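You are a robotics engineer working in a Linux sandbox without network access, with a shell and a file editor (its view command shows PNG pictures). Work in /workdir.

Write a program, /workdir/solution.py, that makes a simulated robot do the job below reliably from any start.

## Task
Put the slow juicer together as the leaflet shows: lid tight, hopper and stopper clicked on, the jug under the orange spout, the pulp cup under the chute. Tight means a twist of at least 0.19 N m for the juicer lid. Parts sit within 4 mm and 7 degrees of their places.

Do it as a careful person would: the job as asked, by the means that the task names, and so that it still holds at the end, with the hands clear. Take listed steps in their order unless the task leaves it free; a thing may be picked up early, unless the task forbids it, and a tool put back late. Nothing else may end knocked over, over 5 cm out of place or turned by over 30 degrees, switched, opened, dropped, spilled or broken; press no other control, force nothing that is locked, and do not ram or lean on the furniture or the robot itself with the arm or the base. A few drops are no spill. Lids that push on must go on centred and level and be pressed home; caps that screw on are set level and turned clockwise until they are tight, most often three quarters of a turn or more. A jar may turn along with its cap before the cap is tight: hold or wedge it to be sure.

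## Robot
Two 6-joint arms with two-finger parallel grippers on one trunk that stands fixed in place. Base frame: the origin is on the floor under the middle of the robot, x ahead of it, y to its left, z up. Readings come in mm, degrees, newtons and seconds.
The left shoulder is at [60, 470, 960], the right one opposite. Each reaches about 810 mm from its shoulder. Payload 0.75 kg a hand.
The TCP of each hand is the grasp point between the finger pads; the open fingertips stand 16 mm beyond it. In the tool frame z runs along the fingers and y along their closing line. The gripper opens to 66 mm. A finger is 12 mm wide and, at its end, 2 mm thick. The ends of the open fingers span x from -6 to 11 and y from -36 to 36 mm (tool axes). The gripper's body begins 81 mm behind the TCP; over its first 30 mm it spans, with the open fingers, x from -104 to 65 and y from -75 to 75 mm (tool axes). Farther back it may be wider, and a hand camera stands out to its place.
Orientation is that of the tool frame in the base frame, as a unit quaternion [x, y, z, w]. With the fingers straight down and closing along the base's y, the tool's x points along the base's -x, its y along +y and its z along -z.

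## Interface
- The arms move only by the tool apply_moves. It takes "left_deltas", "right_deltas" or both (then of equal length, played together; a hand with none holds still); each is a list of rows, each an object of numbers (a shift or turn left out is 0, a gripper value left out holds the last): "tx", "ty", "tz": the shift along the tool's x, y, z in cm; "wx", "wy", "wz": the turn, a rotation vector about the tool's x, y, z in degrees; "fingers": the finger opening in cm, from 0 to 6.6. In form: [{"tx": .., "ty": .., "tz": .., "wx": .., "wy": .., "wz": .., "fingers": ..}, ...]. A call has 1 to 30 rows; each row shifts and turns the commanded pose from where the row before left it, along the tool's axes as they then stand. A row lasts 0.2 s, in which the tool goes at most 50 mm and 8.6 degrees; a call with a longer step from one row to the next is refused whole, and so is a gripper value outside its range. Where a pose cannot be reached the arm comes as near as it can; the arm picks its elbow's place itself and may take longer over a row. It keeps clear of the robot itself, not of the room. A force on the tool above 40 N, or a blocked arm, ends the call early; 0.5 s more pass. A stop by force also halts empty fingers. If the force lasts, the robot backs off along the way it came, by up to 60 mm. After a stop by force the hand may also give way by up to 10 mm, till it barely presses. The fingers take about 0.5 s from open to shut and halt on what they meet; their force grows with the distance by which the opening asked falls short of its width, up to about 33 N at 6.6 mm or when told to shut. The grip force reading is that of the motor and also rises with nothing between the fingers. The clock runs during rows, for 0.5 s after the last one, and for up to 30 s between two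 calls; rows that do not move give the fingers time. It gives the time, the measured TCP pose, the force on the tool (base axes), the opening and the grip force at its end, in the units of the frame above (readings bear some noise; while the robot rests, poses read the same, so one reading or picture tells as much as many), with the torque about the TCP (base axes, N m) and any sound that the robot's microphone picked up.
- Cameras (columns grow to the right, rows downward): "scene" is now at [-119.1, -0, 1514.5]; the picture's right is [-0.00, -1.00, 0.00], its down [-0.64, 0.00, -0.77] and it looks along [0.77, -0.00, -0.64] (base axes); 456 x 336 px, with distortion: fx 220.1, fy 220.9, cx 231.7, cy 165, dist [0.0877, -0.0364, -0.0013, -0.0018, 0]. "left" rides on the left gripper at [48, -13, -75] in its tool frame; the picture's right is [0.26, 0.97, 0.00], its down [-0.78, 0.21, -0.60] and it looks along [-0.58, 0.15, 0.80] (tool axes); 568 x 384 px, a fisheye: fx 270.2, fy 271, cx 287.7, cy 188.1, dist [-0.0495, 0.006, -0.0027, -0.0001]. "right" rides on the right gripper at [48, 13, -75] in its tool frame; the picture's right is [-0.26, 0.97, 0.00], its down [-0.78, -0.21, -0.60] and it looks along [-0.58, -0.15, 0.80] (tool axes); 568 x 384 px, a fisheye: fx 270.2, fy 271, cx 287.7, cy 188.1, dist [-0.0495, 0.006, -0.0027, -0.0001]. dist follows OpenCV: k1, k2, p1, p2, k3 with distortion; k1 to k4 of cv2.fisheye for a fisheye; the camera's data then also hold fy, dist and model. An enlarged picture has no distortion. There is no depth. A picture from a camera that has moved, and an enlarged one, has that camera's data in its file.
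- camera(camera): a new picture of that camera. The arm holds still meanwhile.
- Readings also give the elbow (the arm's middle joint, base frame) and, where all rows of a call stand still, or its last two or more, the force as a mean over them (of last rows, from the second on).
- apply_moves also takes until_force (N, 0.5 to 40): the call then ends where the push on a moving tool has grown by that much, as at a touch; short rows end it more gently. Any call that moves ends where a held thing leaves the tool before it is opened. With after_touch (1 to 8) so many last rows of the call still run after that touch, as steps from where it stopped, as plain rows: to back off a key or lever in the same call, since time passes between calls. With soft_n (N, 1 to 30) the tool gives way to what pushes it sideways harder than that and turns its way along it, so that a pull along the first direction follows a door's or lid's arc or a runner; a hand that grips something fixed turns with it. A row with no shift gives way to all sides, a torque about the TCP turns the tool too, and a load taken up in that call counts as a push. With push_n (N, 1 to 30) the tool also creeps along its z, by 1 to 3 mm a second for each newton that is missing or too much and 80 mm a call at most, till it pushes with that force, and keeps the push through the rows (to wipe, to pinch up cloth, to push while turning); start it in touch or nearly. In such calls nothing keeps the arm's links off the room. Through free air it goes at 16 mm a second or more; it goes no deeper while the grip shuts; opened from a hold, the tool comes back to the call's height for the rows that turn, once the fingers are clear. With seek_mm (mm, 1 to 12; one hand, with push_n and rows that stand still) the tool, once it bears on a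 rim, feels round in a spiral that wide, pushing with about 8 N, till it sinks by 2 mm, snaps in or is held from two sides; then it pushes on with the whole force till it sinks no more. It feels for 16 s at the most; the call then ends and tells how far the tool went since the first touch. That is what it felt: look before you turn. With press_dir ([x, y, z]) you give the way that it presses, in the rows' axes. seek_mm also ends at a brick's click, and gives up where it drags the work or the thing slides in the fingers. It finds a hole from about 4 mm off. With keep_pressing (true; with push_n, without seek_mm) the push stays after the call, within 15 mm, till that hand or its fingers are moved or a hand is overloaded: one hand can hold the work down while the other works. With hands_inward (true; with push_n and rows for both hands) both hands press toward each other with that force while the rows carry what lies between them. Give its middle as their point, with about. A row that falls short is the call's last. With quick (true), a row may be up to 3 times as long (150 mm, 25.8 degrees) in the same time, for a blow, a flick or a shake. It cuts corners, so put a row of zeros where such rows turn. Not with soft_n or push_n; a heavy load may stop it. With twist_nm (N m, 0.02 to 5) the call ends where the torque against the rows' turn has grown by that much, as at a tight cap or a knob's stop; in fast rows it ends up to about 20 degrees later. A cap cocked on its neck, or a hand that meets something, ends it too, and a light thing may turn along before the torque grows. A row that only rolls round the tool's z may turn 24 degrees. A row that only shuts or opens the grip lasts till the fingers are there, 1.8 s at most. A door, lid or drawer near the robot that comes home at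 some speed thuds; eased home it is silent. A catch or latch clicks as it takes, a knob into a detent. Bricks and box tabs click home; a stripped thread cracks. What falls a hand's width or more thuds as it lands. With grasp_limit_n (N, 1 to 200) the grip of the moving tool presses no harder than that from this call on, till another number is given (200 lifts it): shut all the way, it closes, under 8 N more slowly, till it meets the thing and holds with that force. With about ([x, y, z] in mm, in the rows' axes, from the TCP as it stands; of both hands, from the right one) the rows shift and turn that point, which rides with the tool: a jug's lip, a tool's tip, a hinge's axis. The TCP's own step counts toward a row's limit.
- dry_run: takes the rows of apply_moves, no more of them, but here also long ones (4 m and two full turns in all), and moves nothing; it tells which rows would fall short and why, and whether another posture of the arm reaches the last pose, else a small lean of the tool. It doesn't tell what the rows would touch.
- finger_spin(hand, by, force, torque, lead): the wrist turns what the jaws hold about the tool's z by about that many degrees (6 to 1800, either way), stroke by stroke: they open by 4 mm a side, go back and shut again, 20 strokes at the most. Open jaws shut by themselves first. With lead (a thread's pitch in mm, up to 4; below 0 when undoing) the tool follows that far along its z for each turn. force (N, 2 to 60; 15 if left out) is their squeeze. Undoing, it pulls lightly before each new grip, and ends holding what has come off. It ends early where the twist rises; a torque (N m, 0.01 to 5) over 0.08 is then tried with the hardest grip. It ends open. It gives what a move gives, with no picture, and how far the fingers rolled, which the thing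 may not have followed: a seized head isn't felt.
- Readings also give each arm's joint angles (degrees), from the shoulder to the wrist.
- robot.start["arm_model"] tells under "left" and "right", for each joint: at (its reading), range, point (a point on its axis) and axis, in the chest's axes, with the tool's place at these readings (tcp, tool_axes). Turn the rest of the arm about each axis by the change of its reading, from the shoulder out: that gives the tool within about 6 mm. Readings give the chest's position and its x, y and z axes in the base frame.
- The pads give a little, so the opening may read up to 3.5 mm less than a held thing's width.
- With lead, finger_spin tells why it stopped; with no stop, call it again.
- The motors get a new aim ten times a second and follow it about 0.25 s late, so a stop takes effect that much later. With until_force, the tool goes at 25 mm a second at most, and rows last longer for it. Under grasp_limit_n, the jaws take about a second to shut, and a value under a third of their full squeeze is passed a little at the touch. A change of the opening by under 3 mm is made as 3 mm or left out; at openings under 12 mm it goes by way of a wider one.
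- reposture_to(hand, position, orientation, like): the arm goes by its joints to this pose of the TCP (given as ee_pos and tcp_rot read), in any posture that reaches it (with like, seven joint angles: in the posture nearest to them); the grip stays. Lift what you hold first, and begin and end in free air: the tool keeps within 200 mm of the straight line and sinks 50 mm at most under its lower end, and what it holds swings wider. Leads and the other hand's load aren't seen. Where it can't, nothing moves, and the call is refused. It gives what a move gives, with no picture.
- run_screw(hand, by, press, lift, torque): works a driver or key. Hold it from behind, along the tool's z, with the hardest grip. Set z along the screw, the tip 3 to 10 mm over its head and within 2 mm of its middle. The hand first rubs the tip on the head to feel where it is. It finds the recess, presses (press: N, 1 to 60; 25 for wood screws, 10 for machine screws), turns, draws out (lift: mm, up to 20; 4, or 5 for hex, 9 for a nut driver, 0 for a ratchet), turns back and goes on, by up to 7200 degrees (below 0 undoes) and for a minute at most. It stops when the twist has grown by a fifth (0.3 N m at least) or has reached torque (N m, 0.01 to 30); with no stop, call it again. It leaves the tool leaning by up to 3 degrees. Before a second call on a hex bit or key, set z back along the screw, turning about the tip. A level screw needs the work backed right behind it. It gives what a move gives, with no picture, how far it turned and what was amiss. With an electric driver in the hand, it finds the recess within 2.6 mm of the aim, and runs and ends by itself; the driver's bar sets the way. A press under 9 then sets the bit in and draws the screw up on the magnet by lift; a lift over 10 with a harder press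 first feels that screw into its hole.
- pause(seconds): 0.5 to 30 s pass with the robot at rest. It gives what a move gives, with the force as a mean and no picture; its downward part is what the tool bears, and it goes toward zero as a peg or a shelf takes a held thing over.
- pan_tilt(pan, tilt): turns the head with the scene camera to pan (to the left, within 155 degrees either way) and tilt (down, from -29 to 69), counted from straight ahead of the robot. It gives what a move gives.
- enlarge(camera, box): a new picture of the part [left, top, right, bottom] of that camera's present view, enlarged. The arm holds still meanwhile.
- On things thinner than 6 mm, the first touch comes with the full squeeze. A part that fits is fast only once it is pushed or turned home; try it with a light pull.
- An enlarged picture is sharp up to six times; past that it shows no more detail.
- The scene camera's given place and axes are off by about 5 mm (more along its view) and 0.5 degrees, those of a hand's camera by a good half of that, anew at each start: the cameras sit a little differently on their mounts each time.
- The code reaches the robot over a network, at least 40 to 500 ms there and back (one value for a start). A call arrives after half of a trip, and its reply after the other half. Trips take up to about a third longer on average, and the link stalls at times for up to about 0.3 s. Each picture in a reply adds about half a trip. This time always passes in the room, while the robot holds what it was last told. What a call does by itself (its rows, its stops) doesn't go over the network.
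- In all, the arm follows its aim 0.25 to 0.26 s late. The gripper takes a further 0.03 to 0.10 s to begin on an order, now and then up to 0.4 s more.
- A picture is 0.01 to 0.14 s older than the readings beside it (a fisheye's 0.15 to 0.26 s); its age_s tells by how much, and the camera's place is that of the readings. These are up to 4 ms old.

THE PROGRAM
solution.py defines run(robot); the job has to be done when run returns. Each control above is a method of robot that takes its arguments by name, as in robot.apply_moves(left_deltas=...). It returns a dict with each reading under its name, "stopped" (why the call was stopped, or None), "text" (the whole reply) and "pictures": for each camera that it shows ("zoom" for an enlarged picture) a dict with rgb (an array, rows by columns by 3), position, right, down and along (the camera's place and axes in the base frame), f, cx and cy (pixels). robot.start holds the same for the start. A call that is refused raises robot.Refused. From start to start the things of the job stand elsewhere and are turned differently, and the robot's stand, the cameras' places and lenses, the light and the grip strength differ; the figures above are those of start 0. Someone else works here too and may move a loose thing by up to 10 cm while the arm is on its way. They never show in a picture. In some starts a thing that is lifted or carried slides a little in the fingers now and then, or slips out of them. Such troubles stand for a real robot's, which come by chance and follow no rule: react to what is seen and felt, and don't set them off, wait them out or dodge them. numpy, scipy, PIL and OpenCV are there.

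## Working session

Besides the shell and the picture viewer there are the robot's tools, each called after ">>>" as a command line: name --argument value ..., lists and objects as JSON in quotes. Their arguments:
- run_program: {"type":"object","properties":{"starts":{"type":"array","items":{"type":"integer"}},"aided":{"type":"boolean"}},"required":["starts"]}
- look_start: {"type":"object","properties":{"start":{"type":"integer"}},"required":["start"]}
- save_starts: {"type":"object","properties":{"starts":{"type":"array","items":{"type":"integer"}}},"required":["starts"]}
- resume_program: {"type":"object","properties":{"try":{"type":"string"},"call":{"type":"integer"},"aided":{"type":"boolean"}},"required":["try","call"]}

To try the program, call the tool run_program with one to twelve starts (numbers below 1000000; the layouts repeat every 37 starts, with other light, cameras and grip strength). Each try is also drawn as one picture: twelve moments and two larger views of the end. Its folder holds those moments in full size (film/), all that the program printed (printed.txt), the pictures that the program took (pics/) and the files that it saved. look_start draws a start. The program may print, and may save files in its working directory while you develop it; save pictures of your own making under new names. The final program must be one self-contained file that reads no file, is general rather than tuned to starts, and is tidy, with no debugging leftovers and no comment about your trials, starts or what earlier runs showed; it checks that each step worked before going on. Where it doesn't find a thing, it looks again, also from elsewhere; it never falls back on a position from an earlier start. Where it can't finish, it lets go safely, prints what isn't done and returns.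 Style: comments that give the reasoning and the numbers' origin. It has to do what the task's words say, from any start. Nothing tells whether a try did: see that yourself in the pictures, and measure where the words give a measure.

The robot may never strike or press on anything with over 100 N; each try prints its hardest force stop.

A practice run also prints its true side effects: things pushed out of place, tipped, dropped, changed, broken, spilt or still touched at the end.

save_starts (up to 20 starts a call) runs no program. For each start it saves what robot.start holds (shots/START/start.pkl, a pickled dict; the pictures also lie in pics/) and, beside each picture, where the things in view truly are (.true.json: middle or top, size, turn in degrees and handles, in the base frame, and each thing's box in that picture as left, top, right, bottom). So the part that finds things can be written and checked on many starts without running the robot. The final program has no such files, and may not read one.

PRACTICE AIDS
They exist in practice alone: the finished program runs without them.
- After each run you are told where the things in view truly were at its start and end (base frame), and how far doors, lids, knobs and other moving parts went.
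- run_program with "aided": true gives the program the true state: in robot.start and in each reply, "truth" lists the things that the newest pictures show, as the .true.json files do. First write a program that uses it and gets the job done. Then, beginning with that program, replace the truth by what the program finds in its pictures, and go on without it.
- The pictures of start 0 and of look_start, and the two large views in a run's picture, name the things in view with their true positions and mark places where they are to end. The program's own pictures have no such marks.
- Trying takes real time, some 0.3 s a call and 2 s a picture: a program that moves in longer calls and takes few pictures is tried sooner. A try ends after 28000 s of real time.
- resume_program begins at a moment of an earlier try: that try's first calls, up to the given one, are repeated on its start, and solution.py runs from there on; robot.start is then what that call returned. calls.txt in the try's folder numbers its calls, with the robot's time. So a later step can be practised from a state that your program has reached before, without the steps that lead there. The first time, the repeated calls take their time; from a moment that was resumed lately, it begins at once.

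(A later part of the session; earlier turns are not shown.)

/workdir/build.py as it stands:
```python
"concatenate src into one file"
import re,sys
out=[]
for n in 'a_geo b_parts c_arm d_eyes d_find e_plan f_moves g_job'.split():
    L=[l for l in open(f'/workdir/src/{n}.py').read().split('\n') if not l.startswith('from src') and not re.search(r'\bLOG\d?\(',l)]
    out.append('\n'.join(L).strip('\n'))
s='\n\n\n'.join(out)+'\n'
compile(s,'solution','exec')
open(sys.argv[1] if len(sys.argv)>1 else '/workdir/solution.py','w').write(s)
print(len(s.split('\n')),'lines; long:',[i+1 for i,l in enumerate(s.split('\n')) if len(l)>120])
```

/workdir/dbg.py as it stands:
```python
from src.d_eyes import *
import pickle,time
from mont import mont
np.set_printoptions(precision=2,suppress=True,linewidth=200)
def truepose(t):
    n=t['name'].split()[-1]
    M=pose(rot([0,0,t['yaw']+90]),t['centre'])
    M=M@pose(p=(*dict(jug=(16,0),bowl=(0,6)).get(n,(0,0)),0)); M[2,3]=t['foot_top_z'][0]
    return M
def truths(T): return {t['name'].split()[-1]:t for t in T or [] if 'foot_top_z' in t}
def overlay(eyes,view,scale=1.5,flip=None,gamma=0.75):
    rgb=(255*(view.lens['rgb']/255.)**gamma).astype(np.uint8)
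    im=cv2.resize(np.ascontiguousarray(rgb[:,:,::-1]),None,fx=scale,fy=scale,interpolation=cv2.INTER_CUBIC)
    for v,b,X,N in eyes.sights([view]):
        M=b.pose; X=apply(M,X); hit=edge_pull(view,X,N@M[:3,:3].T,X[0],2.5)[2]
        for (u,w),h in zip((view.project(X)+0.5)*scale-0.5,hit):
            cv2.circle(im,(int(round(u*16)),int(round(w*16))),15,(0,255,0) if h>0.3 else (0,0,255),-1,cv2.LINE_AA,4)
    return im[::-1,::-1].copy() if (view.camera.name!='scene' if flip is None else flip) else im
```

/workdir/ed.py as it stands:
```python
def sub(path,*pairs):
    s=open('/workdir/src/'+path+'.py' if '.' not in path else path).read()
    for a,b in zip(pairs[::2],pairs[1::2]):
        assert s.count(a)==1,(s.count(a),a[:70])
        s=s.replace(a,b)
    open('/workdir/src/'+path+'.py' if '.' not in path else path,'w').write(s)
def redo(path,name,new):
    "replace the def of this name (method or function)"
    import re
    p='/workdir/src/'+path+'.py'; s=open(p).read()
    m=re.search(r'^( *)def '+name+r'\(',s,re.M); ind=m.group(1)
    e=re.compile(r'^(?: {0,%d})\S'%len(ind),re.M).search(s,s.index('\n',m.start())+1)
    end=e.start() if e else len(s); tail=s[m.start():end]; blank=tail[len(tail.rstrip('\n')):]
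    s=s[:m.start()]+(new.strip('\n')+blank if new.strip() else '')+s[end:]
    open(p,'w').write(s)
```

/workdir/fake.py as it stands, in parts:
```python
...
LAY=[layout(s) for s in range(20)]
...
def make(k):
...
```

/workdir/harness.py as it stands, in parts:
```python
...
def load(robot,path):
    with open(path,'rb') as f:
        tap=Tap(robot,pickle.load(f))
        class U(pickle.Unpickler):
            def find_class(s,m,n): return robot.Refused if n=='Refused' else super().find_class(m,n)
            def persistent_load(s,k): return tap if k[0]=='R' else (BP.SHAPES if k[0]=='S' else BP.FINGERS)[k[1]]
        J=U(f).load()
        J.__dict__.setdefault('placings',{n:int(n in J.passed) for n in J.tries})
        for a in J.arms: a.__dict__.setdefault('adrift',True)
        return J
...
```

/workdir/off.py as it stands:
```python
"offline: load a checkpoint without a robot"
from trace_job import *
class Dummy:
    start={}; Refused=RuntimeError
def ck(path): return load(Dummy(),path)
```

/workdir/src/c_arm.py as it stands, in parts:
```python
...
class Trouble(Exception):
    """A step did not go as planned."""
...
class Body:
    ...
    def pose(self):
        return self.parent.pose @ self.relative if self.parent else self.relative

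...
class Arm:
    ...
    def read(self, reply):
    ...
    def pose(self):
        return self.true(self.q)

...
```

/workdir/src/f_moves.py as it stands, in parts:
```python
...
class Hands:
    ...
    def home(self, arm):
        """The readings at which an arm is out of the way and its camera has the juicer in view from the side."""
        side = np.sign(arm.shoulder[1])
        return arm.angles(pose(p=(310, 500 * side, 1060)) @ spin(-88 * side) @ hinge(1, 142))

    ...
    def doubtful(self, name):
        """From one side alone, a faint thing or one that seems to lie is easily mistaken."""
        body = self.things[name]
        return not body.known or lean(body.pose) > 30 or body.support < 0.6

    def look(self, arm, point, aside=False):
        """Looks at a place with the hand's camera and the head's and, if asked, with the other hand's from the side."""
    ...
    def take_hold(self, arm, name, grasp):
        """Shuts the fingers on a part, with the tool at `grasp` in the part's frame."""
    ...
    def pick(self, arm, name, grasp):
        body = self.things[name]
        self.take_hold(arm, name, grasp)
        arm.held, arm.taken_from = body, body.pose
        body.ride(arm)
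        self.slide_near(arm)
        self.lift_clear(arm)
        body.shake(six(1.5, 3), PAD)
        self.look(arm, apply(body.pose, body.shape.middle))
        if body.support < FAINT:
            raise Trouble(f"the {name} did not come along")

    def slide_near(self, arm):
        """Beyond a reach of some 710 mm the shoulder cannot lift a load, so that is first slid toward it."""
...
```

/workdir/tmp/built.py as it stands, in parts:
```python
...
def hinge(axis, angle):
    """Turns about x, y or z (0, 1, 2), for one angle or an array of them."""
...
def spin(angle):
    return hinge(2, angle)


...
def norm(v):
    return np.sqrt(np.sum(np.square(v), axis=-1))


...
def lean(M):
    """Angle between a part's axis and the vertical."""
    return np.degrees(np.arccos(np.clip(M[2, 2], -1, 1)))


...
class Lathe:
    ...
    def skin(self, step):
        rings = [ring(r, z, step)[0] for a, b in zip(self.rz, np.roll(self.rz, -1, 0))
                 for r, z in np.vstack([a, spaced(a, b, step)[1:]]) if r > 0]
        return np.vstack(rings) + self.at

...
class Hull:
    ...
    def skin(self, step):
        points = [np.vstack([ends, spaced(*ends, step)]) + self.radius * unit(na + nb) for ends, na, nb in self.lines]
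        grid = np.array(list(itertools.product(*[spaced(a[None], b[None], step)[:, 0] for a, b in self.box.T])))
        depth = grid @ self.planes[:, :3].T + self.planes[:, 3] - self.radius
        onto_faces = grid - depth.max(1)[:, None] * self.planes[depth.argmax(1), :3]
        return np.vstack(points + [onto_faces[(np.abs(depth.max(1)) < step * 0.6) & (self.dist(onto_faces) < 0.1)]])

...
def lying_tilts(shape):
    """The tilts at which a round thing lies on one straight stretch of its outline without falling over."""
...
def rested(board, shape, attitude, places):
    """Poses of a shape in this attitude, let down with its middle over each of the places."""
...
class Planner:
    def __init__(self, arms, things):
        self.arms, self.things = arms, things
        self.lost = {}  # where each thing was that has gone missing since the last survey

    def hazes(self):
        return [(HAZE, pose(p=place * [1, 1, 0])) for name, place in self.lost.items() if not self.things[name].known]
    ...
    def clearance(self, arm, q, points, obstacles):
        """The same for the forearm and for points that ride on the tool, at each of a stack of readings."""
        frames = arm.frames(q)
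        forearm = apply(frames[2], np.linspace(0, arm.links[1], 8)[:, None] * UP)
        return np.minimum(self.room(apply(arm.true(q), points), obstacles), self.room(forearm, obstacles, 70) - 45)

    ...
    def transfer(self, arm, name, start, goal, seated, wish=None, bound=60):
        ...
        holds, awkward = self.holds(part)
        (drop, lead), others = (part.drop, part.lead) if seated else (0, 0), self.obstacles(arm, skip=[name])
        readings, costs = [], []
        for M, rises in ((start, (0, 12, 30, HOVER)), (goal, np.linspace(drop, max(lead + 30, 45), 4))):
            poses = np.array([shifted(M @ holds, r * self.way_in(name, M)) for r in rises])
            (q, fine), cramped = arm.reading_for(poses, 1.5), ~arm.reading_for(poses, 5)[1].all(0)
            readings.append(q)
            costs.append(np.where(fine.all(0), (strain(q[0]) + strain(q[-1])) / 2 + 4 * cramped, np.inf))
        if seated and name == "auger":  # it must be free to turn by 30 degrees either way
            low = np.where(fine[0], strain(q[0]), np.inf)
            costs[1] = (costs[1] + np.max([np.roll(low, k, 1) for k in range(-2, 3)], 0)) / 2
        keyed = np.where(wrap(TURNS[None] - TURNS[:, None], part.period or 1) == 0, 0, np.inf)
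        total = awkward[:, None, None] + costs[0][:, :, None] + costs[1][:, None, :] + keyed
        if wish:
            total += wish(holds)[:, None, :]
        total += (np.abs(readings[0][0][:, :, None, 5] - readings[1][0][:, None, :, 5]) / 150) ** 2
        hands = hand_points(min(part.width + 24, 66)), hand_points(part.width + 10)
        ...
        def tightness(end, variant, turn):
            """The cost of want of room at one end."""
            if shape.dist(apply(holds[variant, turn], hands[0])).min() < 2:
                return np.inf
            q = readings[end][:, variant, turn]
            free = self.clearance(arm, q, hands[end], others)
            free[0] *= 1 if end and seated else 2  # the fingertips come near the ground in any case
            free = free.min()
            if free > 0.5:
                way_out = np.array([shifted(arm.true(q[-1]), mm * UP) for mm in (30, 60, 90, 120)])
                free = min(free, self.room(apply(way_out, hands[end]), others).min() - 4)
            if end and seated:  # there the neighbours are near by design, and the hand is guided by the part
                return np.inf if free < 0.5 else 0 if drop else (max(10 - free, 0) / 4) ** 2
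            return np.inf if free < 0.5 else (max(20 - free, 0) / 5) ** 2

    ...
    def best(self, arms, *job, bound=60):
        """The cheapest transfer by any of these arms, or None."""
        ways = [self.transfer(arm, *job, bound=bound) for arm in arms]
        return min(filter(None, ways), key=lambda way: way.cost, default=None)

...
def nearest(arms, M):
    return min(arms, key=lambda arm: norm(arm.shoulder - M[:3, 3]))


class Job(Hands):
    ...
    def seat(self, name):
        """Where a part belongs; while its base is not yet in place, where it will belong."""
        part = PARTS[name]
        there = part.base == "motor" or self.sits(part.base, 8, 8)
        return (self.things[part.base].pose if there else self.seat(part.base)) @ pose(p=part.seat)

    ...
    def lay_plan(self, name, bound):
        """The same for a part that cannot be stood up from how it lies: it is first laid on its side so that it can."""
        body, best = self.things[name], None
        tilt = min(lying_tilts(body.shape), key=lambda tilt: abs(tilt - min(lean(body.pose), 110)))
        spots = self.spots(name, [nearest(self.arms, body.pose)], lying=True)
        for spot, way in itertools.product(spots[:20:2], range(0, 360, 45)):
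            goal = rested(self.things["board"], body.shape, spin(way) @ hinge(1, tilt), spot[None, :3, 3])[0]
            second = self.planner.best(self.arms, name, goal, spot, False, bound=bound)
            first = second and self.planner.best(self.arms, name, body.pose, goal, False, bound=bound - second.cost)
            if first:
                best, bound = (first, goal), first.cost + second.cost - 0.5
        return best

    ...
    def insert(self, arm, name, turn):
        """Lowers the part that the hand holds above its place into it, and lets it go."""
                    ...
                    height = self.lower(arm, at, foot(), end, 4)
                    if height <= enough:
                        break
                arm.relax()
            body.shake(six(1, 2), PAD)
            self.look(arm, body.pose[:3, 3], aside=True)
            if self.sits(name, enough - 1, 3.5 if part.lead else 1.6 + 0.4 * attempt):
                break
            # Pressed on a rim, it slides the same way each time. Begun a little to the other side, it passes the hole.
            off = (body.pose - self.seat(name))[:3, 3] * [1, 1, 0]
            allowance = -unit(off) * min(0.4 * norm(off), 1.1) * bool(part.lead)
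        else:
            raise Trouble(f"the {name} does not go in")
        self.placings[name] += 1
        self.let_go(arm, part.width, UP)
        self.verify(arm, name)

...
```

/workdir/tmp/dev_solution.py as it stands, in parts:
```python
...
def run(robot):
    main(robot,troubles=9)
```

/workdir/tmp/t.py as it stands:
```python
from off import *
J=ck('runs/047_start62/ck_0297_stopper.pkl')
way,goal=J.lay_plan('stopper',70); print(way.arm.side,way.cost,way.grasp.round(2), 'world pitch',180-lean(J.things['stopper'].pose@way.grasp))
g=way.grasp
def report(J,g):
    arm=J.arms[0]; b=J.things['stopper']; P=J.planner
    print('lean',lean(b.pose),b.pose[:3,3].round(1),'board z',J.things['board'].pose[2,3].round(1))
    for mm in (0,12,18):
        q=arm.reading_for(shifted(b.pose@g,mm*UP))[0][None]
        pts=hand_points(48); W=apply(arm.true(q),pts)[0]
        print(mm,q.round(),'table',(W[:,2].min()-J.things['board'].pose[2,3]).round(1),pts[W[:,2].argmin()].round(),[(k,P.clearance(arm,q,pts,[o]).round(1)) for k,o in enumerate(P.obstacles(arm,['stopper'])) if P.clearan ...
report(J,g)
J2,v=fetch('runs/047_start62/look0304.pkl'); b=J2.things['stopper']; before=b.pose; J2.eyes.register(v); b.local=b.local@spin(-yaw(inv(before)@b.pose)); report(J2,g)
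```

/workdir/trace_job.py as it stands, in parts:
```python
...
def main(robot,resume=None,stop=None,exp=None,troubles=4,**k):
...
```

```bash
cd /workdir && cat > tmp/e.py <<'EOF'
from ed import *
sub('g_job',
'''            # Pressed on a rim, it slides the same way each time. Begun a little to the other side, it passes the hole.
''','''            # It tends to miss the same way each time, most of all where it slides on a rim, so aim to the other side.
''','''min(0.4 * norm(off), 1.1) * bool(part.lead)''','''min(0.4 * norm(off), 1.1)''',
'''key=lambda tilt: abs(tilt - min(lean(body.pose), 110)))''','''key=lambda tilt: abs(tilt - 90))''')
sub('e_plan',
'''        self.lost = {}  # where each thing was that has gone missing since the last survey
''','''        self.lost = {}  # where each thing was that has gone missing since the last survey
        self.failed = []  # the arms and tool poses with which a part could not be taken
''',
'''        if seated and name == "auger":''','''        for H in [H for other, H in self.failed if other is arm]:  # better not the very same hold again
            change = start @ holds - H
            apart = norm(change[..., :3, 3]) ** 2 / 30 ** 2 + np.sum(change[..., :3, :3] ** 2, (-1, -2)) / 0.4 ** 2
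            costs[0] = costs[0] + 6 * np.exp(-apart)
        if seated and name == "auger":''',
'''            free[0] *= 1 if end and seated else 2  # the fingertips come near the ground in any case
''','''            if not (end and seated):  # the fingertips come near the ground in any case; the housing must stay farther
                free[0] = 2 * min(free[0], self.clearance(arm, q[:1], HAND.skin(18), others)[0] - 4)
''')
sub('f_moves',
'''        body = self.things[name]
        self.take_hold(arm, name, grasp)
''','''        body = self.things[name]
        self.planner.failed.append((arm, body.pose @ grasp))  # until the part has come along
        self.take_hold(arm, name, grasp)
''',
'''            raise Trouble(f"the {name} did not come along")
''','''            raise Trouble(f"the {name} did not come along")
        self.planner.failed.pop()
''')
sub('harness.py','''        for a in J.arms: a.__dict__''','''        J.planner.__dict__.setdefault('failed',[])
        for a in J.arms: a.__dict__''')
EOF
PYTHONPATH=. python3 tmp/e.py; ./py tmp/t.py 2>&1 | head -9; cat ff.sh; sed -n 1,45p fake.py
```

```text
left 31.743512827157467 [[ 0.   -1.   -0.    0.  ]
 [ 0.71  0.   -0.71  5.66]
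 [ 0.71  0.    0.71  7.51]
 [ 0.    0.    0.    1.  ]] world pitch 45.267589593828546
lean 179.64703625523552 [338.2 511.4 773.3] board z 744.7
0 [[ 36.  44. 113. -41.  61. 154.]] table 3.7 [  8. -24.  16.] [] 18
12 [[ 36.  42. 113. -40.  62. 153.]] table 15.7 [  8. -24.  16.] [] 18
18 [[ 36.  41. 113. -40.  63. 152.]] table 21.7 [  8. -24.  16.] [] 18
lean 177.86091665442595 [338.7 510.7 773.3] board z 744.7
a=$1; b=$2; m=$(( (a+b)/2 ))
(python3 fake.py $a $m $3 > tmp/f0.txt 2>&1 & python3 fake.py $((m+1)) $b $3 > tmp/f1.txt 2>&1; wait); cat tmp/f0.txt tmp/f1.txt
"python3 fake.py first last [v]: kinematic dry run of the whole job with perfect knowledge"
import os; os.environ['OMP_NUM_THREADS']=os.environ['OPENBLAS_NUM_THREADS']='1'
import sys,json,glob,traceback
from dbg import *
from src.g_job import *
import src.g_job as G, src.f_moves as F, src.d_eyes as DE, src.c_arm as CA
V=len(sys.argv)>3
START=pickle.load(open('shots/0/start.pkl','rb'))
def layout(s):
    T={}
    for f in glob.glob(f'shots/{s}/pics/*.true.json'):
        d=json.load(open(f)); T.update(truths(d if isinstance(d,list) else d.get('things',d)))
    return T
LAY=[layout(s) for s in range(20)]
class R:
    start=START; Refused=RuntimeError
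W={}
def run_(self,path,pace=30,touching=False,**o):
    J=W['J']; last=self.q; qs=[]
    for g in path:
        qs+=list(np.linspace(last,g,int(stride(self.tool(last),self.tool(g))/15)+2)[1:]); last=g
    qs=np.array(qs)
    if np.any(qs<self.LOW-4)or np.any(qs>self.HIGH+3): W['notes'].append(f'limit@{W["cur"]}{qs.min(0).round()}{qs.max(0).round()}')
    if pace>=25 and not touching and 'motor' in J.things and J.things['motor'].known:
        c=J.planner.clearance(self,qs,J.planner.carried(self),J.planner.obstacles(self))
        if c.min()<3 and W['cur']!='lid' and c.min()<min(c[0],c[-1])-0.5: W['notes'].append(f'close@{W["cur"]} {c.min():.0f}')
    W['n']+=1; W['len']+=len(qs); self.q=np.array(path[-1]); self.reply={'text':'','left_torque':0,'right_torque':0}
    if 'twist_nm' in o:
        W['tw']+=1
        if W['tw']>3: self.q=np.array(path[0]); return 'torque'
    if W.get('click') and pace==5: self.snapped=True
def grip(self,opening,rows=2,**o):
    J=W['J']
    if opening==0:
        P=apply(self.pose,PAD); d,n=min((float(b.shape.dist(apply(inv(b.pose),P[None]))[0]),n) for n,b in J.things.items() if n in PARTS and b.known)
        if n=='lid' or W['cur']=='lid' and norm(P-apply(J.things['lid'].pose,(0,0,50)))<8: n,d='lid',0
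        opening=PARTS[n].width if d<3 else 0
    self.opening=opening
    for s,f in self.fingers.items(): f.local=pose(p=(0,s*opening/2,0))
CA.Arm.run=run_; CA.Arm.grip=grip; CA.Arm.relax=lambda s:None
F.Hands.look=lambda s,*a,**k:[]; DE.Eyes.refit=lambda *a,**k:None; DE.Eyes.aim_head=lambda *a:None
F.Hands.survey=lambda s:[s.rest(a) for a in s.arms]
import src.e_plan as EP; G.LOG=lambda *a:None; EP.LOG=lambda *a:W["notes"].append(W["cur"]+str(a))
def wrapm(cls,name,pre=None,post=None):
    f=getattr(cls,name)
```

```bash
cd /workdir && nproc; sed -n 45,120p fake.py | cut -c1-220; time bash ff.sh 0 19 | cut -c1-200
```

```text
2
    f=getattr(cls,name)
    def g(self,*a,**k):
        if pre: pre(self,*a)
        try: out=f(self,*a,**k)
        finally:
            if name=='click': W['click']=0
        if post: out=post(self,out,*a)
        return out
    setattr(cls,name,g)
wrapm(G.Job,'fit',lambda J,n:W.update(cur=n,low=0))
wrapm(G.Job,'click',lambda J,*a:W.update(click=1))
def sd(J,arm,goal):
    W['notes'].append(f'{arm.held.name[:4]}>{(goal[:2,3]-J.things["motor"].pose[:2,3]).round().astype(int)}')
wrapm(G.Job,'set_down',sd)
def planned(J,way,name,*a):
    if not a and way and (way.cost>7 or V): W['notes'].append(f'{name} {way.arm.side[0]} {way.cost:.0f}')
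    return way
wrapm(G.Job,'way_to_seat',None,planned)
low=F.Hands.lower
def lower(J,arm,at,point,end,*a):
    if W['cur']=='auger' and arm.held and W['low']<15 and norm((arm.held.pose-J.seat('auger'))[:2,3])<5:
        W['low']+=1; J.move(arm,[arm.pressing(at(19),point,-4*UP)],5,touching=True); J.move(arm,[arm.reading_for(at(19))[0]],5,touching=True); return 19
    return low(J,arm,at,point,end,*a)
F.Hands.lower=lower
wrapm(G.Job,'enter',None,lambda J,o,arm,at,point,h:h==0 and J.move(arm,[arm.reading_for(at(0))[0]],3,touching=True))
def say(t):
    if V: W['notes'].append(''.join(f'{f.name}:{f.lineno} ' for f in traceback.extract_tb(sys.exc_info()[2])))
    if not t.startswith('The juicer'): W['notes'].append(f'!!{W["cur"]}: '+t.replace('Trying again: ',''))
    if sum(n.startswith('!!') for n in W['notes'])>2: raise SystemExit
G.print=say
def make(k):
    rng=np.random.default_rng(k); J=G.Job(R()); W.update(J=J,notes=[],n=0,len=0,tw=0,cur='',click=0)
    for a in J.arms:
        J.belief.x[a.offset]=rng.normal(size=6)*[.7,1,1,2,2.5,2]; J.belief.x[a.stand]=rng.normal(size=6)*[8,5,5,.3,.5,.2]
    T=LAY[k%20]; m=np.array(T['motor']['centre'])*[1,1,0]
    new=m if k<20 else np.array([rng.choice([371,421,471,471]),rng.choice([-80,-30,20,70,120]),0])
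    J.things['board'].put(pose(p=new+(85,0,745)),six(0,0)); J.things['motor'].put(pose(p=new+(0,0,757)),six(0,0))
    S=Search(J.eyes,[])
    for n in PARTS:
        t=T.get(n) or LAY[0][n]; M=truepose(t); c=np.array([*(M[:2,3]-m[:2]+new[:2]),0]); sh=SHAPES[n]
        A=spin(yaw(M) if k<20 or n in('bowl','cage') else rng.uniform(0,360)); w=rng.uniform(0,360)
        if t['tilt']>45 or (k>=100 and n==('cup','jug','strainer','auger','hopper','cage')[k%6]) or (100>k>=20 and n in('stopper','pusher') and rng.random()<.2): A=spin(w)@hinge(1,lying_tilts(sh)[0])
        elif t['tilt']>5:
            o=c-new-(85,0,0); w=90*np.sign(o[1]) if abs(o[1])-400>abs(o[0])-170 else 90-90*np.sign(o[0]); A=spin(w)@hinge(1,t['tilt'])@spin(-w)@A
        J.things[n].put(rested(J.things['board'],sh,A,c[None])[0],six(0,0))
    for b in J.things.values(): b.support=.8
    return J,new
if __name__=='__main__':
  for k in (range(int(sys.argv[1]),int(sys.argv[2])+1) if sys.argv[2]!="-" else map(int,sys.argv[1].split(","))):
    J,new=make(k); t=time.process_time()
    try: J.assemble()
    except SystemExit: pass
    except Exception: W['notes'].append(traceback.format_exc()[-400:])
    print(k,new[:2].astype(int),W['n'],f'{time.process_time()-t:.0f}s','; '.join(dict.fromkeys(W['notes']))[:330],flush=True)
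0 [421 -30] 245 7s siev>[ -35 -225]; stop>[-65  95]
1 [421 120] 247 16s siev>[ -35 -225]; stop>[ -65 -180]; hopper r 8
2 [471 -80] 245 13s siev>[ -10 -250]; stop>[-65 145]
3 [371  20] 239 35s stop>[160  20]; stopper r 9
4 [471 -30] 237 13s stop>[-65 170]
5 [471  70] 237 17s stop>[ -65 -180]
6 [371 120] 245 8s siev>[ -35 -225]; stop>[ -65 -180]
7 [421  70] 236 11s stop>[ -65 -180]
8 [421  20] 236 30s stop>[-65 120]; stopper r 8
9 [371  20] 247 49s siev>[  15 -225]; stop>[160  -5]
10 [471  70] 238 15s stop>[ -65 -180]
11 [421  20] 245 16s siev>[  15 -250]; stop>[-65  95]
12 [371 120] 244 5s siev>[ -35 -250]; stop>[ -65 -180]
13 [421 -30] 237 8s stop>[-65 170]
14 [421  70] 245 15s siev>[  15 -225]; stop>[ -65 -205]
15 [371  70] 238 30s stop>[135 -30]
16 [421 -30] 246 17s siev>[  15 -250]; stop>[-65 120]
17 [421 -30] 246 20s siev>[ -35 -250]; stop>[-65 170]
18 [371  20] 236 41s stop>[160  -5]
19 [371 -30] 234 25s stop>[160  -5]
real	3m22.343s
user	6m33.085s
sys	0m1.092s
```

```bash
cd /workdir && cat > solution.py <<'EOF'
import os, sys
os.environ['OMP_NUM_THREADS']=os.environ['OPENBLAS_NUM_THREADS']='1'
sys.path.insert(0,'/workdir')
from trace_job import *
def run(robot):
    main(robot,resume='/workdir/runs/047_start62/ck_0297_stopper.pkl',stop='cage',troubles=6)
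EOF
(python3 fake.py 20 45 > tmp/f2.txt 2>&1 &)
```

```text
(no output)
```

>>> resume_program --try "047_start62" --call 297 --aided true

```text
start 62: the program ran to its end; ended at 830 s after 181 calls; force stops 0; side effects: none; picture: runs/048_start62/film.png
truly, at the start (base frame, mm): juice jug middle [448.0, -373.0, 796.0], turned -87.0 degrees; froth sieve middle [378.0, -124.0, 772.0], turned 59.0 degrees; pulp cup middle [412.0, 452.0, 807.0], turned 176.0 degrees; juicer bowl middle [604.0, 69.0, 796.0], turned -90.0 degrees; wiper cage middle [604.0, 265.0, 788.0], turned -90.0 degrees; juicer strainer middle [586.0, 440.0, 791.0], turned -65.0 degrees; juicer auger middle [476.0, 292.0, 794.0], turned -90.0 degrees; juicer pusher middle [350.0, 332.0, 807.0], turned -104.0 degrees; spout stopper middle [331.0, 516.0, 759.0], turned 127.0 degrees; juicer lid middle [604.0, -145.0, 794.0], turned -90.0 degrees; juicer hopper middle [635.0, -277.0, 782.0], turned -85.0 degrees; juicer motor middle [421.0, 70.0, 838.0], turned -90.0 degrees
truly, at the end (base frame, mm): juice jug middle [404.0, -44.0, 803.0], turned -90.0 degrees; froth sieve middle [420.0, -44.0, 844.0], turned 61.0 degrees; pulp cup middle [423.0, 179.0, 807.0], turned 133.0 degrees; juicer bowl middle [420.0, 64.0, 921.0], turned -92.0 degrees; wiper cage middle [604.0, 265.0, 788.0], turned -90.0 degrees; juicer strainer middle [586.0, 440.0, 791.0], turned -65.0 degrees; juicer auger middle [476.0, 292.0, 794.0], turned -90.0 degrees; juicer pusher middle [350.0, 332.0, 807.0], turned -104.0 degrees; spout stopper middle [417.0, -35.0, 906.0], turned 147.0 degrees; juicer lid middle [604.0, -145.0, 794.0], turned -90.0 degrees; juicer hopper middle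 [635.0, -277.0, 782.0], turned -85.0 degrees
```

```bash
cd /workdir && cat tmp/f2.txt | cut -c1-160 | grep "!!\|Trace\|limit\|close"; wc -l tmp/f2.txt; python3 build.py && cp solution.py tmp/v049.py && rm -rf tmp/src_049 && cp -r src tmp/src_049
```

```text
39 [471  70] 72 159s stra>[102 338]; cage>[-22 338]; !!stopper: there is no way to bring the stopper to its place.
26 tmp/f2.txt
2217 lines; long: []
```

>>> run_program --starts '[28,29,30,31,32,33,34,35]'

```text
start 28: the program ran to its end; ended at 1258 s after 821 calls; force stops 0; side effects: none; picture: runs/049_start28/film.png
truly, at the start (base frame, mm): juice jug middle [344.0, -303.0, 803.0], turned -46.0 degrees; froth sieve middle [475.0, -168.0, 772.0], turned 179.0 degrees; pulp cup middle [382.0, 497.0, 802.0], turned -148.0 degrees; juicer bowl middle [604.0, 69.0, 796.0], turned -90.0 degrees; wiper cage middle [574.0, 261.0, 788.0], turned 9.0 degrees; juicer strainer middle [630.0, 461.0, 791.0], turned -58.0 degrees; juicer auger middle [452.0, 311.0, 794.0], turned 5.0 degrees; juicer pusher middle [342.0, 367.0, 807.0], turned -33.0 degrees; spout stopper middle [459.0, 384.0, 771.0], turned 33.0 degrees; juicer lid middle [604.0, -145.0, 794.0], turned -90.0 degrees; juicer hopper middle [603.0, -290.0, 782.0], turned -25.0 degrees; juicer motor middle [421.0, 70.0, 838.0], turned -90.0 degrees
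truly, at the end (base frame, mm): juice jug middle [406.0, -43.0, 803.0], turned -91.0 degrees; froth sieve middle [422.0, -44.0, 844.0], turned -168.0 degrees; pulp cup middle [421.0, 180.0, 807.0], turned 166.0 degrees; juicer bowl middle [420.0, 65.0, 921.0], turned -90.0 degrees; wiper cage middle [421.0, 72.0, 921.0], turned -91.0 degrees; juicer strainer middle [421.0, 71.0, 924.0], turned -105.0 degrees; juicer pusher middle [421.0, 71.0, 1021.0], turned -92.0 degrees; spout stopper middle [420.0, -34.0, 906.0], turned 137.0 degrees; juicer lid middle [420.0, 71.0, 983.0], turned 10.0 degrees; juicer hopper middle [420.0, 71.0, 1031.0], turned -57.0 degrees
The juicer is put together.

start 29: the program ran to its end; ended at 1355 s after 931 calls; force stops 0; side effects: none; picture: runs/049_start29/film.png
truly, at the start (base frame, mm): juice jug middle [355.0, -362.0, 803.0], turned -24.0 degrees; froth sieve middle [461.0, -161.0, 772.0], turned 45.0 degrees; pulp cup middle [385.0, 416.0, 807.0], turned -1.0 degrees; juicer bowl middle [604.0, 19.0, 796.0], turned -90.0 degrees; wiper cage middle [604.0, 215.0, 788.0], turned -90.0 degrees; juicer strainer middle [650.0, 345.0, 791.0], turned 2.0 degrees; juicer auger middle [476.0, 242.0, 794.0], turned -90.0 degrees; juicer pusher middle [378.0, 242.0, 807.0], turned -90.0 degrees; spout stopper middle [609.0, 447.0, 759.0], turned -79.0 degrees; juicer lid middle [604.0, -195.0, 794.0], turned -90.0 degrees; juicer hopper middle [545.0, -371.0, 782.0], turned 15.0 degrees; juicer motor middle [421.0, 20.0, 838.0], turned -90.0 degrees; long bamboo board middle [506.0, 20.0, 751.0], turned -90.0 degrees
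truly, at the end (base frame, mm): juice jug middle [404.0, -93.0, 803.0], turned -90.0 degrees; froth sieve middle [421.0, -93.0, 844.0], turned 61.0 degrees; pulp cup middle [422.0, 131.0, 807.0], turned -33.0 degrees; juicer bowl middle [420.0, 15.0, 921.0], turned -90.0 degrees; wiper cage middle [420.0, 20.0, 921.0], turned -91.0 degrees; juicer strainer middle [420.0, 20.0, 924.0], turned -44.0 degrees; juicer pusher middle [420.0, 20.0, 1021.0], turned 0.0 degrees; spout stopper middle [420.0, -84.0, 906.0], turned -5.0 degrees; juicer lid middle [420.0, 21.0, 983.0], turned 40.0 degrees; juicer hopper middle [420.0, 21.0, 1031.0], turned -31.0 degrees
Trying again: the bowl slipped out of the fingers.
The juicer is put together.

start 30: the program ran to its end; ended at 463 s after 277 calls; force stops 0; side effects: none; picture: runs/049_start30/film.png
truly, at the start (base frame, mm): juice jug middle [376.0, -368.0, 803.0], turned 14.0 degrees; froth sieve middle [403.0, -155.0, 772.0], turned 147.0 degrees; pulp cup middle [290.0, 448.0, 801.0], turned -9.0 degrees; juicer bowl middle [554.0, 19.0, 796.0], turned -90.0 degrees; wiper cage middle [554.0, 215.0, 788.0], turned -90.0 degrees; juicer strainer middle [573.0, 436.0, 788.0], turned 76.0 degrees; juicer auger middle [441.0, 274.0, 794.0], turned 95.0 degrees; juicer pusher middle [306.0, 324.0, 807.0], turned -119.0 degrees; spout stopper middle [425.0, 467.0, 759.0], turned -147.0 degrees; juicer lid middle [554.0, -195.0, 794.0], turned -90.0 degrees; juicer hopper middle [512.0, -396.0, 778.0], turned -142.0 degrees; juicer motor middle [371.0, 20.0, 838.0], turned -90.0 degrees; long bamboo board middle [456.0, 20.0, 751.0], turned -90.0 degrees
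truly, at the end (base frame, mm): juice jug middle [355.0, -94.0, 803.0], turned -89.0 degrees; froth sieve middle [371.0, -94.0, 844.0], turned 148.0 degrees; pulp cup middle [371.0, 130.0, 807.0], turned -69.0 degrees; juicer bowl middle [371.0, 13.0, 921.0], turned -90.0 degrees; wiper cage middle [554.0, 215.0, 788.0], turned -90.0 degrees; juicer strainer middle [573.0, 436.0, 788.0], turned 76.0 degrees; juicer auger middle [441.0, 274.0, 794.0], turned 95.0 degrees; juicer pusher middle [306.0, 324.0, 807.0], turned -119.0 degrees; spout stopper middle [425.0, 467.0, 759.0], turned -147.0 degrees; juicer lid middle [554.0, -195.0, 794.0], turned -90.0 degrees; juicer hopper middle [512.0, -396.0, 778.0], turned -142.0 degrees
Trying again: there is no way to bring the stopper to its place.
Trying again: there is no way to bring the stopper to its place.
Trying again: there is no way to bring the stopper to its place.
Trying again: there is no way to bring the stopper to its place.
Trying again: there is no way to bring the stopper to its place.
Trying again: there is no way to bring the stopper to its place.
Trying again: there is no way to bring the stopper to its place.
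Not done: stopper, cage, strainer, auger, lid, hopper, pusher.

start 31: the program ran to its end; ended at 1639 s after 881 calls; force stops 0; side effects: none; picture: runs/049_start31/film.png
truly, at the start (base frame, mm): juice jug middle [348.0, -311.0, 803.0], turned 0.0 degrees; froth sieve middle [340.0, -178.0, 772.0], turned 23.0 degrees; pulp cup middle [316.0, 345.0, 807.0], turned 119.0 degrees; juicer bowl middle [554.0, 19.0, 796.0], turned -90.0 degrees; wiper cage middle [554.0, 215.0, 788.0], turned -90.0 degrees; juicer strainer middle [517.0, 369.0, 791.0], turned 81.0 degrees; juicer auger middle [426.0, 242.0, 794.0], turned -90.0 degrees; juicer pusher middle [328.0, 242.0, 807.0], turned -90.0 degrees; spout stopper middle [428.0, 411.0, 771.0], turned -178.0 degrees; juicer lid middle [554.0, -195.0, 794.0], turned -90.0 degrees; juicer hopper middle [463.0, -342.0, 782.0], turned -170.0 degrees; juicer motor middle [371.0, 20.0, 838.0], turned -90.0 degrees; long bamboo board middle [456.0, 20.0, 751.0], turned -90.0 degrees
truly, at the end (base frame, mm): juice jug middle [352.0, -91.0, 803.0], turned -91.0 degrees; froth sieve middle [369.0, -91.0, 844.0], turned 38.0 degrees; pulp cup middle [372.0, 131.0, 807.0], turned 100.0 degrees; juicer bowl middle [371.0, 15.0, 921.0], turned -92.0 degrees; wiper cage middle [371.0, 21.0, 921.0], turned -92.0 degrees; juicer strainer middle [371.0, 20.0, 924.0], turned 49.0 degrees; juicer pusher middle [370.0, 21.0, 1021.0], turned -16.0 degrees; spout stopper middle [368.0, -84.0, 906.0], turned -120.0 degrees; juicer lid middle [371.0, 21.0, 983.0], turned 25.0 degrees; juicer hopper middle [371.0, 21.0, 1031.0], turned -172.0 degrees
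Trying again: the hopper is not where it was.
The juicer is put together.

start 32: the program ran to its end; ended at 1230 s after 854 calls; force stops 0; side effects: none; picture: runs/049_start32/film.png
truly, at the start (base frame, mm): juice jug middle [324.0, -357.0, 803.0], turned -102.0 degrees; froth sieve middle [352.0, -246.0, 772.0], turned 95.0 degrees; pulp cup middle [353.0, 405.0, 801.0], turned -66.0 degrees; juicer bowl middle [554.0, -31.0, 796.0], turned -90.0 degrees; wiper cage middle [554.0, 165.0, 788.0], turned -90.0 degrees; juicer strainer middle [588.0, 350.0, 791.0], turned -111.0 degrees; juicer auger middle [426.0, 192.0, 794.0], turned -90.0 degrees; juicer pusher middle [353.0, 282.0, 807.0], turned -28.0 degrees; spout stopper middle [446.0, 271.0, 771.0], turned 115.0 degrees; juicer lid middle [503.0, -241.0, 794.0], turned 89.0 degrees; juicer hopper middle [521.0, -429.0, 782.0], turned -102.0 degrees; juicer motor middle [371.0, -30.0, 838.0], turned -90.0 degrees; long bamboo board middle [456.0, -30.0, 751.0], turned -90.0 degrees
truly, at the end (base frame, mm): juice jug middle [355.0, -143.0, 803.0], turned -89.0 degrees; froth sieve middle [371.0, -143.0, 844.0], turned 96.0 degrees; pulp cup middle [369.0, 80.0, 807.0], turned -112.0 degrees; juicer bowl middle [370.0, -36.0, 921.0], turned -92.0 degrees; wiper cage middle [370.0, -29.0, 921.0], turned -93.0 degrees; juicer strainer middle [369.0, -29.0, 924.0], turned -157.0 degrees; juicer pusher middle [370.0, -31.0, 1021.0], turned 45.0 degrees; spout stopper middle [366.0, -134.0, 906.0], turned -142.0 degrees; juicer lid middle [370.0, -30.0, 983.0], turned -142.0 degrees; juicer hopper middle [370.0, -30.0, 1031.0], turned -60.0 degrees
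The juicer is put together.

start 33: the program ran to its end; ended at 1369 s after 854 calls; force stops 0; side effects: none; picture: runs/049_start33/film.png
truly, at the start (base frame, mm): juice jug middle [440.0, -410.0, 803.0], turned 174.0 degrees; froth sieve middle [401.0, -221.0, 772.0], turned 178.0 degrees; pulp cup middle [350.0, 301.0, 807.0], turned 72.0 degrees; juicer bowl middle [604.0, -31.0, 796.0], turned -90.0 degrees; wiper cage middle [604.0, 165.0, 788.0], turned -90.0 degrees; juicer strainer middle [554.0, 402.0, 785.0], turned -153.0 degrees; juicer auger middle [476.0, 192.0, 794.0], turned -90.0 degrees; juicer pusher middle [386.0, 201.0, 807.0], turned -170.0 degrees; spout stopper middle [403.0, 379.0, 759.0], turned 146.0 degrees; juicer lid middle [595.0, -263.0, 794.0], turned -3.0 degrees; juicer hopper middle [580.0, -479.0, 770.0], turned -116.0 degrees; juicer motor middle [421.0, -30.0, 838.0], turned -90.0 degrees; long bamboo board middle [506.0, -30.0, 751.0], turned -90.0 degrees
truly, at the end (base frame, mm): juice jug middle [406.0, -144.0, 803.0], turned -89.0 degrees; froth sieve middle [421.0, -144.0, 844.0], turned 177.0 degrees; pulp cup middle [421.0, 79.0, 807.0], turned 43.0 degrees; juicer bowl middle [420.0, -36.0, 921.0], turned -92.0 degrees; wiper cage middle [421.0, -30.0, 921.0], turned -92.0 degrees; juicer strainer middle [420.0, -28.0, 924.0], turned 131.0 degrees; juicer pusher middle [420.0, -31.0, 1021.0], turned -80.0 degrees; spout stopper middle [417.0, -135.0, 906.0], turned 77.0 degrees; juicer lid middle [420.0, -30.0, 983.0], turned 111.0 degrees; juicer hopper middle [420.0, -30.0, 1031.0], turned -10.0 degrees
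Trying again: the cup is not where it was.
The juicer is put together.

start 34: the program ran to its end; ended at 1378 s after 883 calls; force stops 0; side effects: none; picture: runs/049_start34/film.png
truly, at the start (base frame, mm): juice jug middle [369.0, -393.0, 803.0], turned -54.0 degrees; froth sieve middle [397.0, -212.0, 772.0], turned 75.0 degrees; pulp cup middle [391.0, 300.0, 807.0], turned -90.0 degrees; juicer bowl middle [604.0, -31.0, 796.0], turned -90.0 degrees; wiper cage middle [604.0, 165.0, 788.0], turned -90.0 degrees; juicer strainer middle [569.0, 364.0, 791.0], turned 4.0 degrees; juicer auger middle [415.0, 403.0, 788.0], turned -10.0 degrees; juicer pusher middle [378.0, 192.0, 807.0], turned -90.0 degrees; spout stopper middle [471.0, 240.0, 771.0], turned 24.0 degrees; juicer lid middle [579.0, -238.0, 794.0], turned 86.0 degrees; juicer hopper middle [562.0, -458.0, 776.0], turned -1.0 degrees; juicer motor middle [421.0, -30.0, 838.0], turned -90.0 degrees; long bamboo board middle [506.0, -30.0, 751.0], turned -90.0 degrees
truly, at the end (base frame, mm): juice jug middle [404.0, -144.0, 803.0], turned -90.0 degrees; froth sieve middle [419.0, -144.0, 844.0], turned 77.0 degrees; pulp cup middle [420.0, 81.0, 807.0], turned -100.0 degrees; juicer bowl middle [420.0, -35.0, 921.0], turned -90.0 degrees; wiper cage middle [420.0, -28.0, 921.0], turned -90.0 degrees; juicer strainer middle [419.0, -29.0, 924.0], turned -59.0 degrees; juicer pusher middle [420.0, -30.0, 1021.0], turned 14.0 degrees; spout stopper middle [419.0, -134.0, 906.0], turned -65.0 degrees; juicer lid middle [420.0, -29.0, 983.0], turned -153.0 degrees; juicer hopper middle [420.0, -29.0, 1031.0], turned 74.0 degrees
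Trying again: the lid slipped out of the fingers.
The juicer is put together.

start 35: the program ran to its end; ended at 1410 s after 891 calls; force stops 0; side effects: none; picture: runs/049_start35/film.png
truly, at the start (base frame, mm): juice jug middle [416.0, -373.0, 803.0], turned 70.0 degrees; froth sieve middle [399.0, -144.0, 772.0], turned -105.0 degrees; pulp cup middle [320.0, 451.0, 801.0], turned -114.0 degrees; juicer bowl middle [554.0, 19.0, 796.0], turned -90.0 degrees; wiper cage middle [554.0, 215.0, 788.0], turned -90.0 degrees; juicer strainer middle [586.0, 432.0, 789.0], turned -37.0 degrees; juicer auger middle [426.0, 242.0, 794.0], turned -90.0 degrees; juicer pusher middle [450.0, 414.0, 807.0], turned -71.0 degrees; spout stopper middle [599.0, 310.0, 771.0], turned -135.0 degrees; juicer lid middle [554.0, -195.0, 794.0], turned -90.0 degrees; juicer hopper middle [576.0, -355.0, 782.0], turned -63.0 degrees; juicer motor middle [371.0, 20.0, 838.0], turned -90.0 degrees; long bamboo board middle [456.0, 20.0, 751.0], turned -90.0 degrees
truly, at the end (base frame, mm): juice jug middle [353.0, -92.0, 803.0], turned -91.0 degrees; froth sieve middle [370.0, -94.0, 844.0], turned -90.0 degrees; pulp cup middle [372.0, 129.0, 807.0], turned -177.0 degrees; juicer bowl middle [371.0, 14.0, 921.0], turned -90.0 degrees; wiper cage middle [372.0, 20.0, 921.0], turned -95.0 degrees; juicer strainer middle [371.0, 19.0, 924.0], turned -115.0 degrees; juicer pusher middle [371.0, 19.0, 1021.0], turned -26.0 degrees; spout stopper middle [371.0, -85.0, 906.0], turned -105.0 degrees; juicer lid middle [371.0, 20.0, 983.0], turned 56.0 degrees; juicer hopper middle [371.0, 20.0, 1031.0], turned -5.0 degrees
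The juicer is put together.
```

```bash
cd /workdir && cp tmp/dev_solution.py solution.py && sed -i 's/troubles=9/troubles=1/' solution.py && ls runs/049_start30/pics | tail -5; ls runs/049_start30/film
```

```text
310_left.png
311_zoom.json
311_zoom.png
312_zoom.json
312_zoom.png
00_0s.png
01_37s.png
02_61s.png
03_88s.png
04_105s.png
05_140s.png
06_168s.png
07_216s.png
08_257s.png
09_322s.png
10_384s.png
11_463s.png
```

>>> save_starts --starts '[20,21,22,23,24,25,26,27,28,29,30,31,32,33,34,35]'

```text
shots/20: start.pkl, pics/000_scene.true.json, pics/000_right.true.json, pics/000_left.true.json
shots/21: start.pkl, pics/000_scene.true.json, pics/000_right.true.json, pics/000_left.true.json
shots/22: start.pkl, pics/000_scene.true.json, pics/000_right.true.json, pics/000_left.true.json
shots/23: start.pkl, pics/000_scene.true.json, pics/000_right.true.json, pics/000_left.true.json
shots/24: start.pkl, pics/000_scene.true.json, pics/000_right.true.json, pics/000_left.true.json
shots/25: start.pkl, pics/000_scene.true.json, pics/000_right.true.json, pics/000_left.true.json
shots/26: start.pkl, pics/000_scene.true.json, pics/000_right.true.json, pics/000_left.true.json
shots/27: start.pkl, pics/000_scene.true.json, pics/000_right.true.json, pics/000_left.true.json
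shots/28: start.pkl, pics/000_scene.true.json, pics/000_right.true.json, pics/000_left.true.json
shots/29: start.pkl, pics/000_scene.true.json, pics/000_right.true.json, pics/000_left.true.json
shots/30: start.pkl, pics/000_scene.true.json, pics/000_right.true.json, pics/000_left.true.json
shots/31: start.pkl, pics/000_scene.true.json, pics/000_right.true.json, pics/000_left.true.json
shots/32: start.pkl, pics/000_scene.true.json, pics/000_right.true.json, pics/000_left.true.json
shots/33: start.pkl, pics/000_scene.true.json, pics/000_right.true.json, pics/000_left.true.json
shots/34: start.pkl, pics/000_scene.true.json, pics/000_right.true.json, pics/000_left.true.json
shots/35: start.pkl, pics/000_scene.true.json, pics/000_right.true.json, pics/000_left.true.json
```

```bash
cd /workdir && sed -i 's/^LAY=.*/LAY=[layout(s) for s in range(36)]/; s/T=LAY\[k%20\]/T=LAY[k%36]/; s/new=m if k<20/new=m if k<36/; s/yaw(M) if k<20/yaw(M) if k<36/; s/100>k>=20/100>k>=36/' fake.py && cat > tmp/t.py <<'EOF'
import fake
for k,T in enumerate(fake.LAY):
    out=[f"{n}:{t['tilt']}@{t['centre'][:2]}" for n,t in T.items() if t['tilt']>30]
    miss=[n for n in fake.PARTS if n not in T]
    if out or miss: print(k,out,miss)
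print(fake.LAY[30]['stopper'])
EOF
./py tmp/t.py
```

```text
2 ['stopper:90@[500.0, 342.0]'] []
7 ['pusher:82@[411.0, 540.0]'] []
19 ['stopper:63@[642.0, 271.0]'] []
25 ['stopper:180@[331.0, 516.0]'] []
30 ['stopper:180@[425.0, 467.0]'] []
{'name': 'spout stopper', 'centre': [425.0, 467.0, 759.0], 'size': [24.0, 24.0, 28.0], 'yaw': -147.0, 'tilt': 180, 'foot_top_z': [745.0, 773.0], 'box': [406, 161, 420, 177]}
```

View /workdir/runs/049_start30/film/11_463s.png

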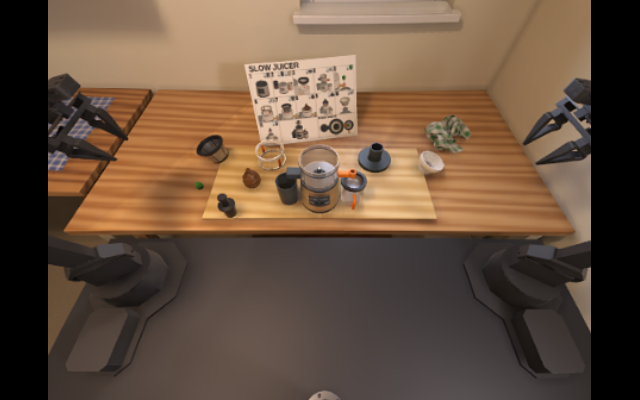

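```bash
cd /workdir && python3 - <<'EOF'
s=open('fake.py').read()
s=s.replace("A=spin(w)@hinge(1,lying_tilts(sh)[0])","A=spin(w)@hinge(1,min(lying_tilts(sh),key=lambda a:abs(a-(t['tilt'] if t['tilt']>45 else rng.choice([60,90,180]) if n=='stopper' else 80))))")
open('fake.py','w').write(s)
EOF
cat > tmp/t.py <<'EOF'
import fake,time
from fake import *
J,new=make(30)
for a in J.arms: a.q=J.home(a)
for n in ('cup','jug','sieve','bowl'):
    b=J.things[n]; b.put(J.seat(n),six(0,0)); J.passed.add(n)
b=J.things['stopper']; print(b.pose.round(1))
P=J.planner; name='stopper'
spots=J.spots(name,[nearest(J.arms,b.pose)],lying=True); print(len(spots),[s[:2,3].round().tolist() for s in spots[:20:2]])
for spot,way in itertools.product(spots[:8:2],range(0,360,45)):
    goal=rested(J.things['board'],b.shape,spin(way)@hinge(1,90),spot[None,:3,3])[0]
    second=P.best(J.arms,name,goal,spot,False,bound=200); first=P.best(J.arms,name,b.pose,goal,False,bound=200)
    print(spot[:2,3].round(),way,[w and (w.arm.side,round(w.cost),round(180-lean(M@w.grasp))) for w,M in ((first,b.pose),(second,goal))])
EOF
time ./py tmp/t.py
```

```text
[[ -0.1  -1.    0.  425. ]
 [ -1.    0.1   0.  467. ]
 [ -0.    0.   -1.  773. ]
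 [  0.    0.    0.    1. ]]
164 [[416.0, 375.0], [391.0, 375.0], [316.0, 225.0], [491.0, 350.0], [516.0, 325.0], [491.0, 375.0], [541.0, 325.0], [341.0, 250.0], [566.0, 325.0], [466.0, 350.0]]
[416. 375.] 0 [None, None]
[416. 375.] 45 [None, None]
[416. 375.] 90 [None, ('left', 8, 40)]
[416. 375.] 135 [None, ('left', 11, 40)]
[416. 375.] 180 [None, None]
[416. 375.] 225 [None, None]
[416. 375.] 270 [('left', 28, 45), None]
[416. 375.] 315 [('left', 33, 45), None]
[391. 375.] 0 [None, ('left', 20, 50)]
[391. 375.] 45 [None, ('left', 12, 30)]
[391. 375.] 90 [None, ('left', 7, 40)]
[391. 375.] 135 [None, ('left', 11, 40)]
[391. 375.] 180 [None, None]
[391. 375.] 225 [('left', 37, 45), None]
[391. 375.] 270 [('left', 29, 45), None]
[391. 375.] 315 [('left', 34, 45), None]
[316. 225.] 0 [None, None]
[316. 225.] 45 [None, None]
[316. 225.] 90 [None, None]
[316. 225.] 135 [None, None]
[316. 225.] 180 [None, None]
[316. 225.] 225 [None, None]
[316. 225.] 270 [None, None]
[316. 225.] 315 [None, None]
[491. 350.] 0 [None, None]
[491. 350.] 45 [None, None]
[491. 350.] 90 [None, None]
[491. 350.] 135 [None, ('left', 15, 40)]
[491. 350.] 180 [None, None]
[491. 350.] 225 [None, None]
[491. 350.] 270 [None, None]
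[491. 350.] 315 [('left', 34, 45), None]
real	0m29.671s
user	0m29.575s
sys	0m0.088s
```

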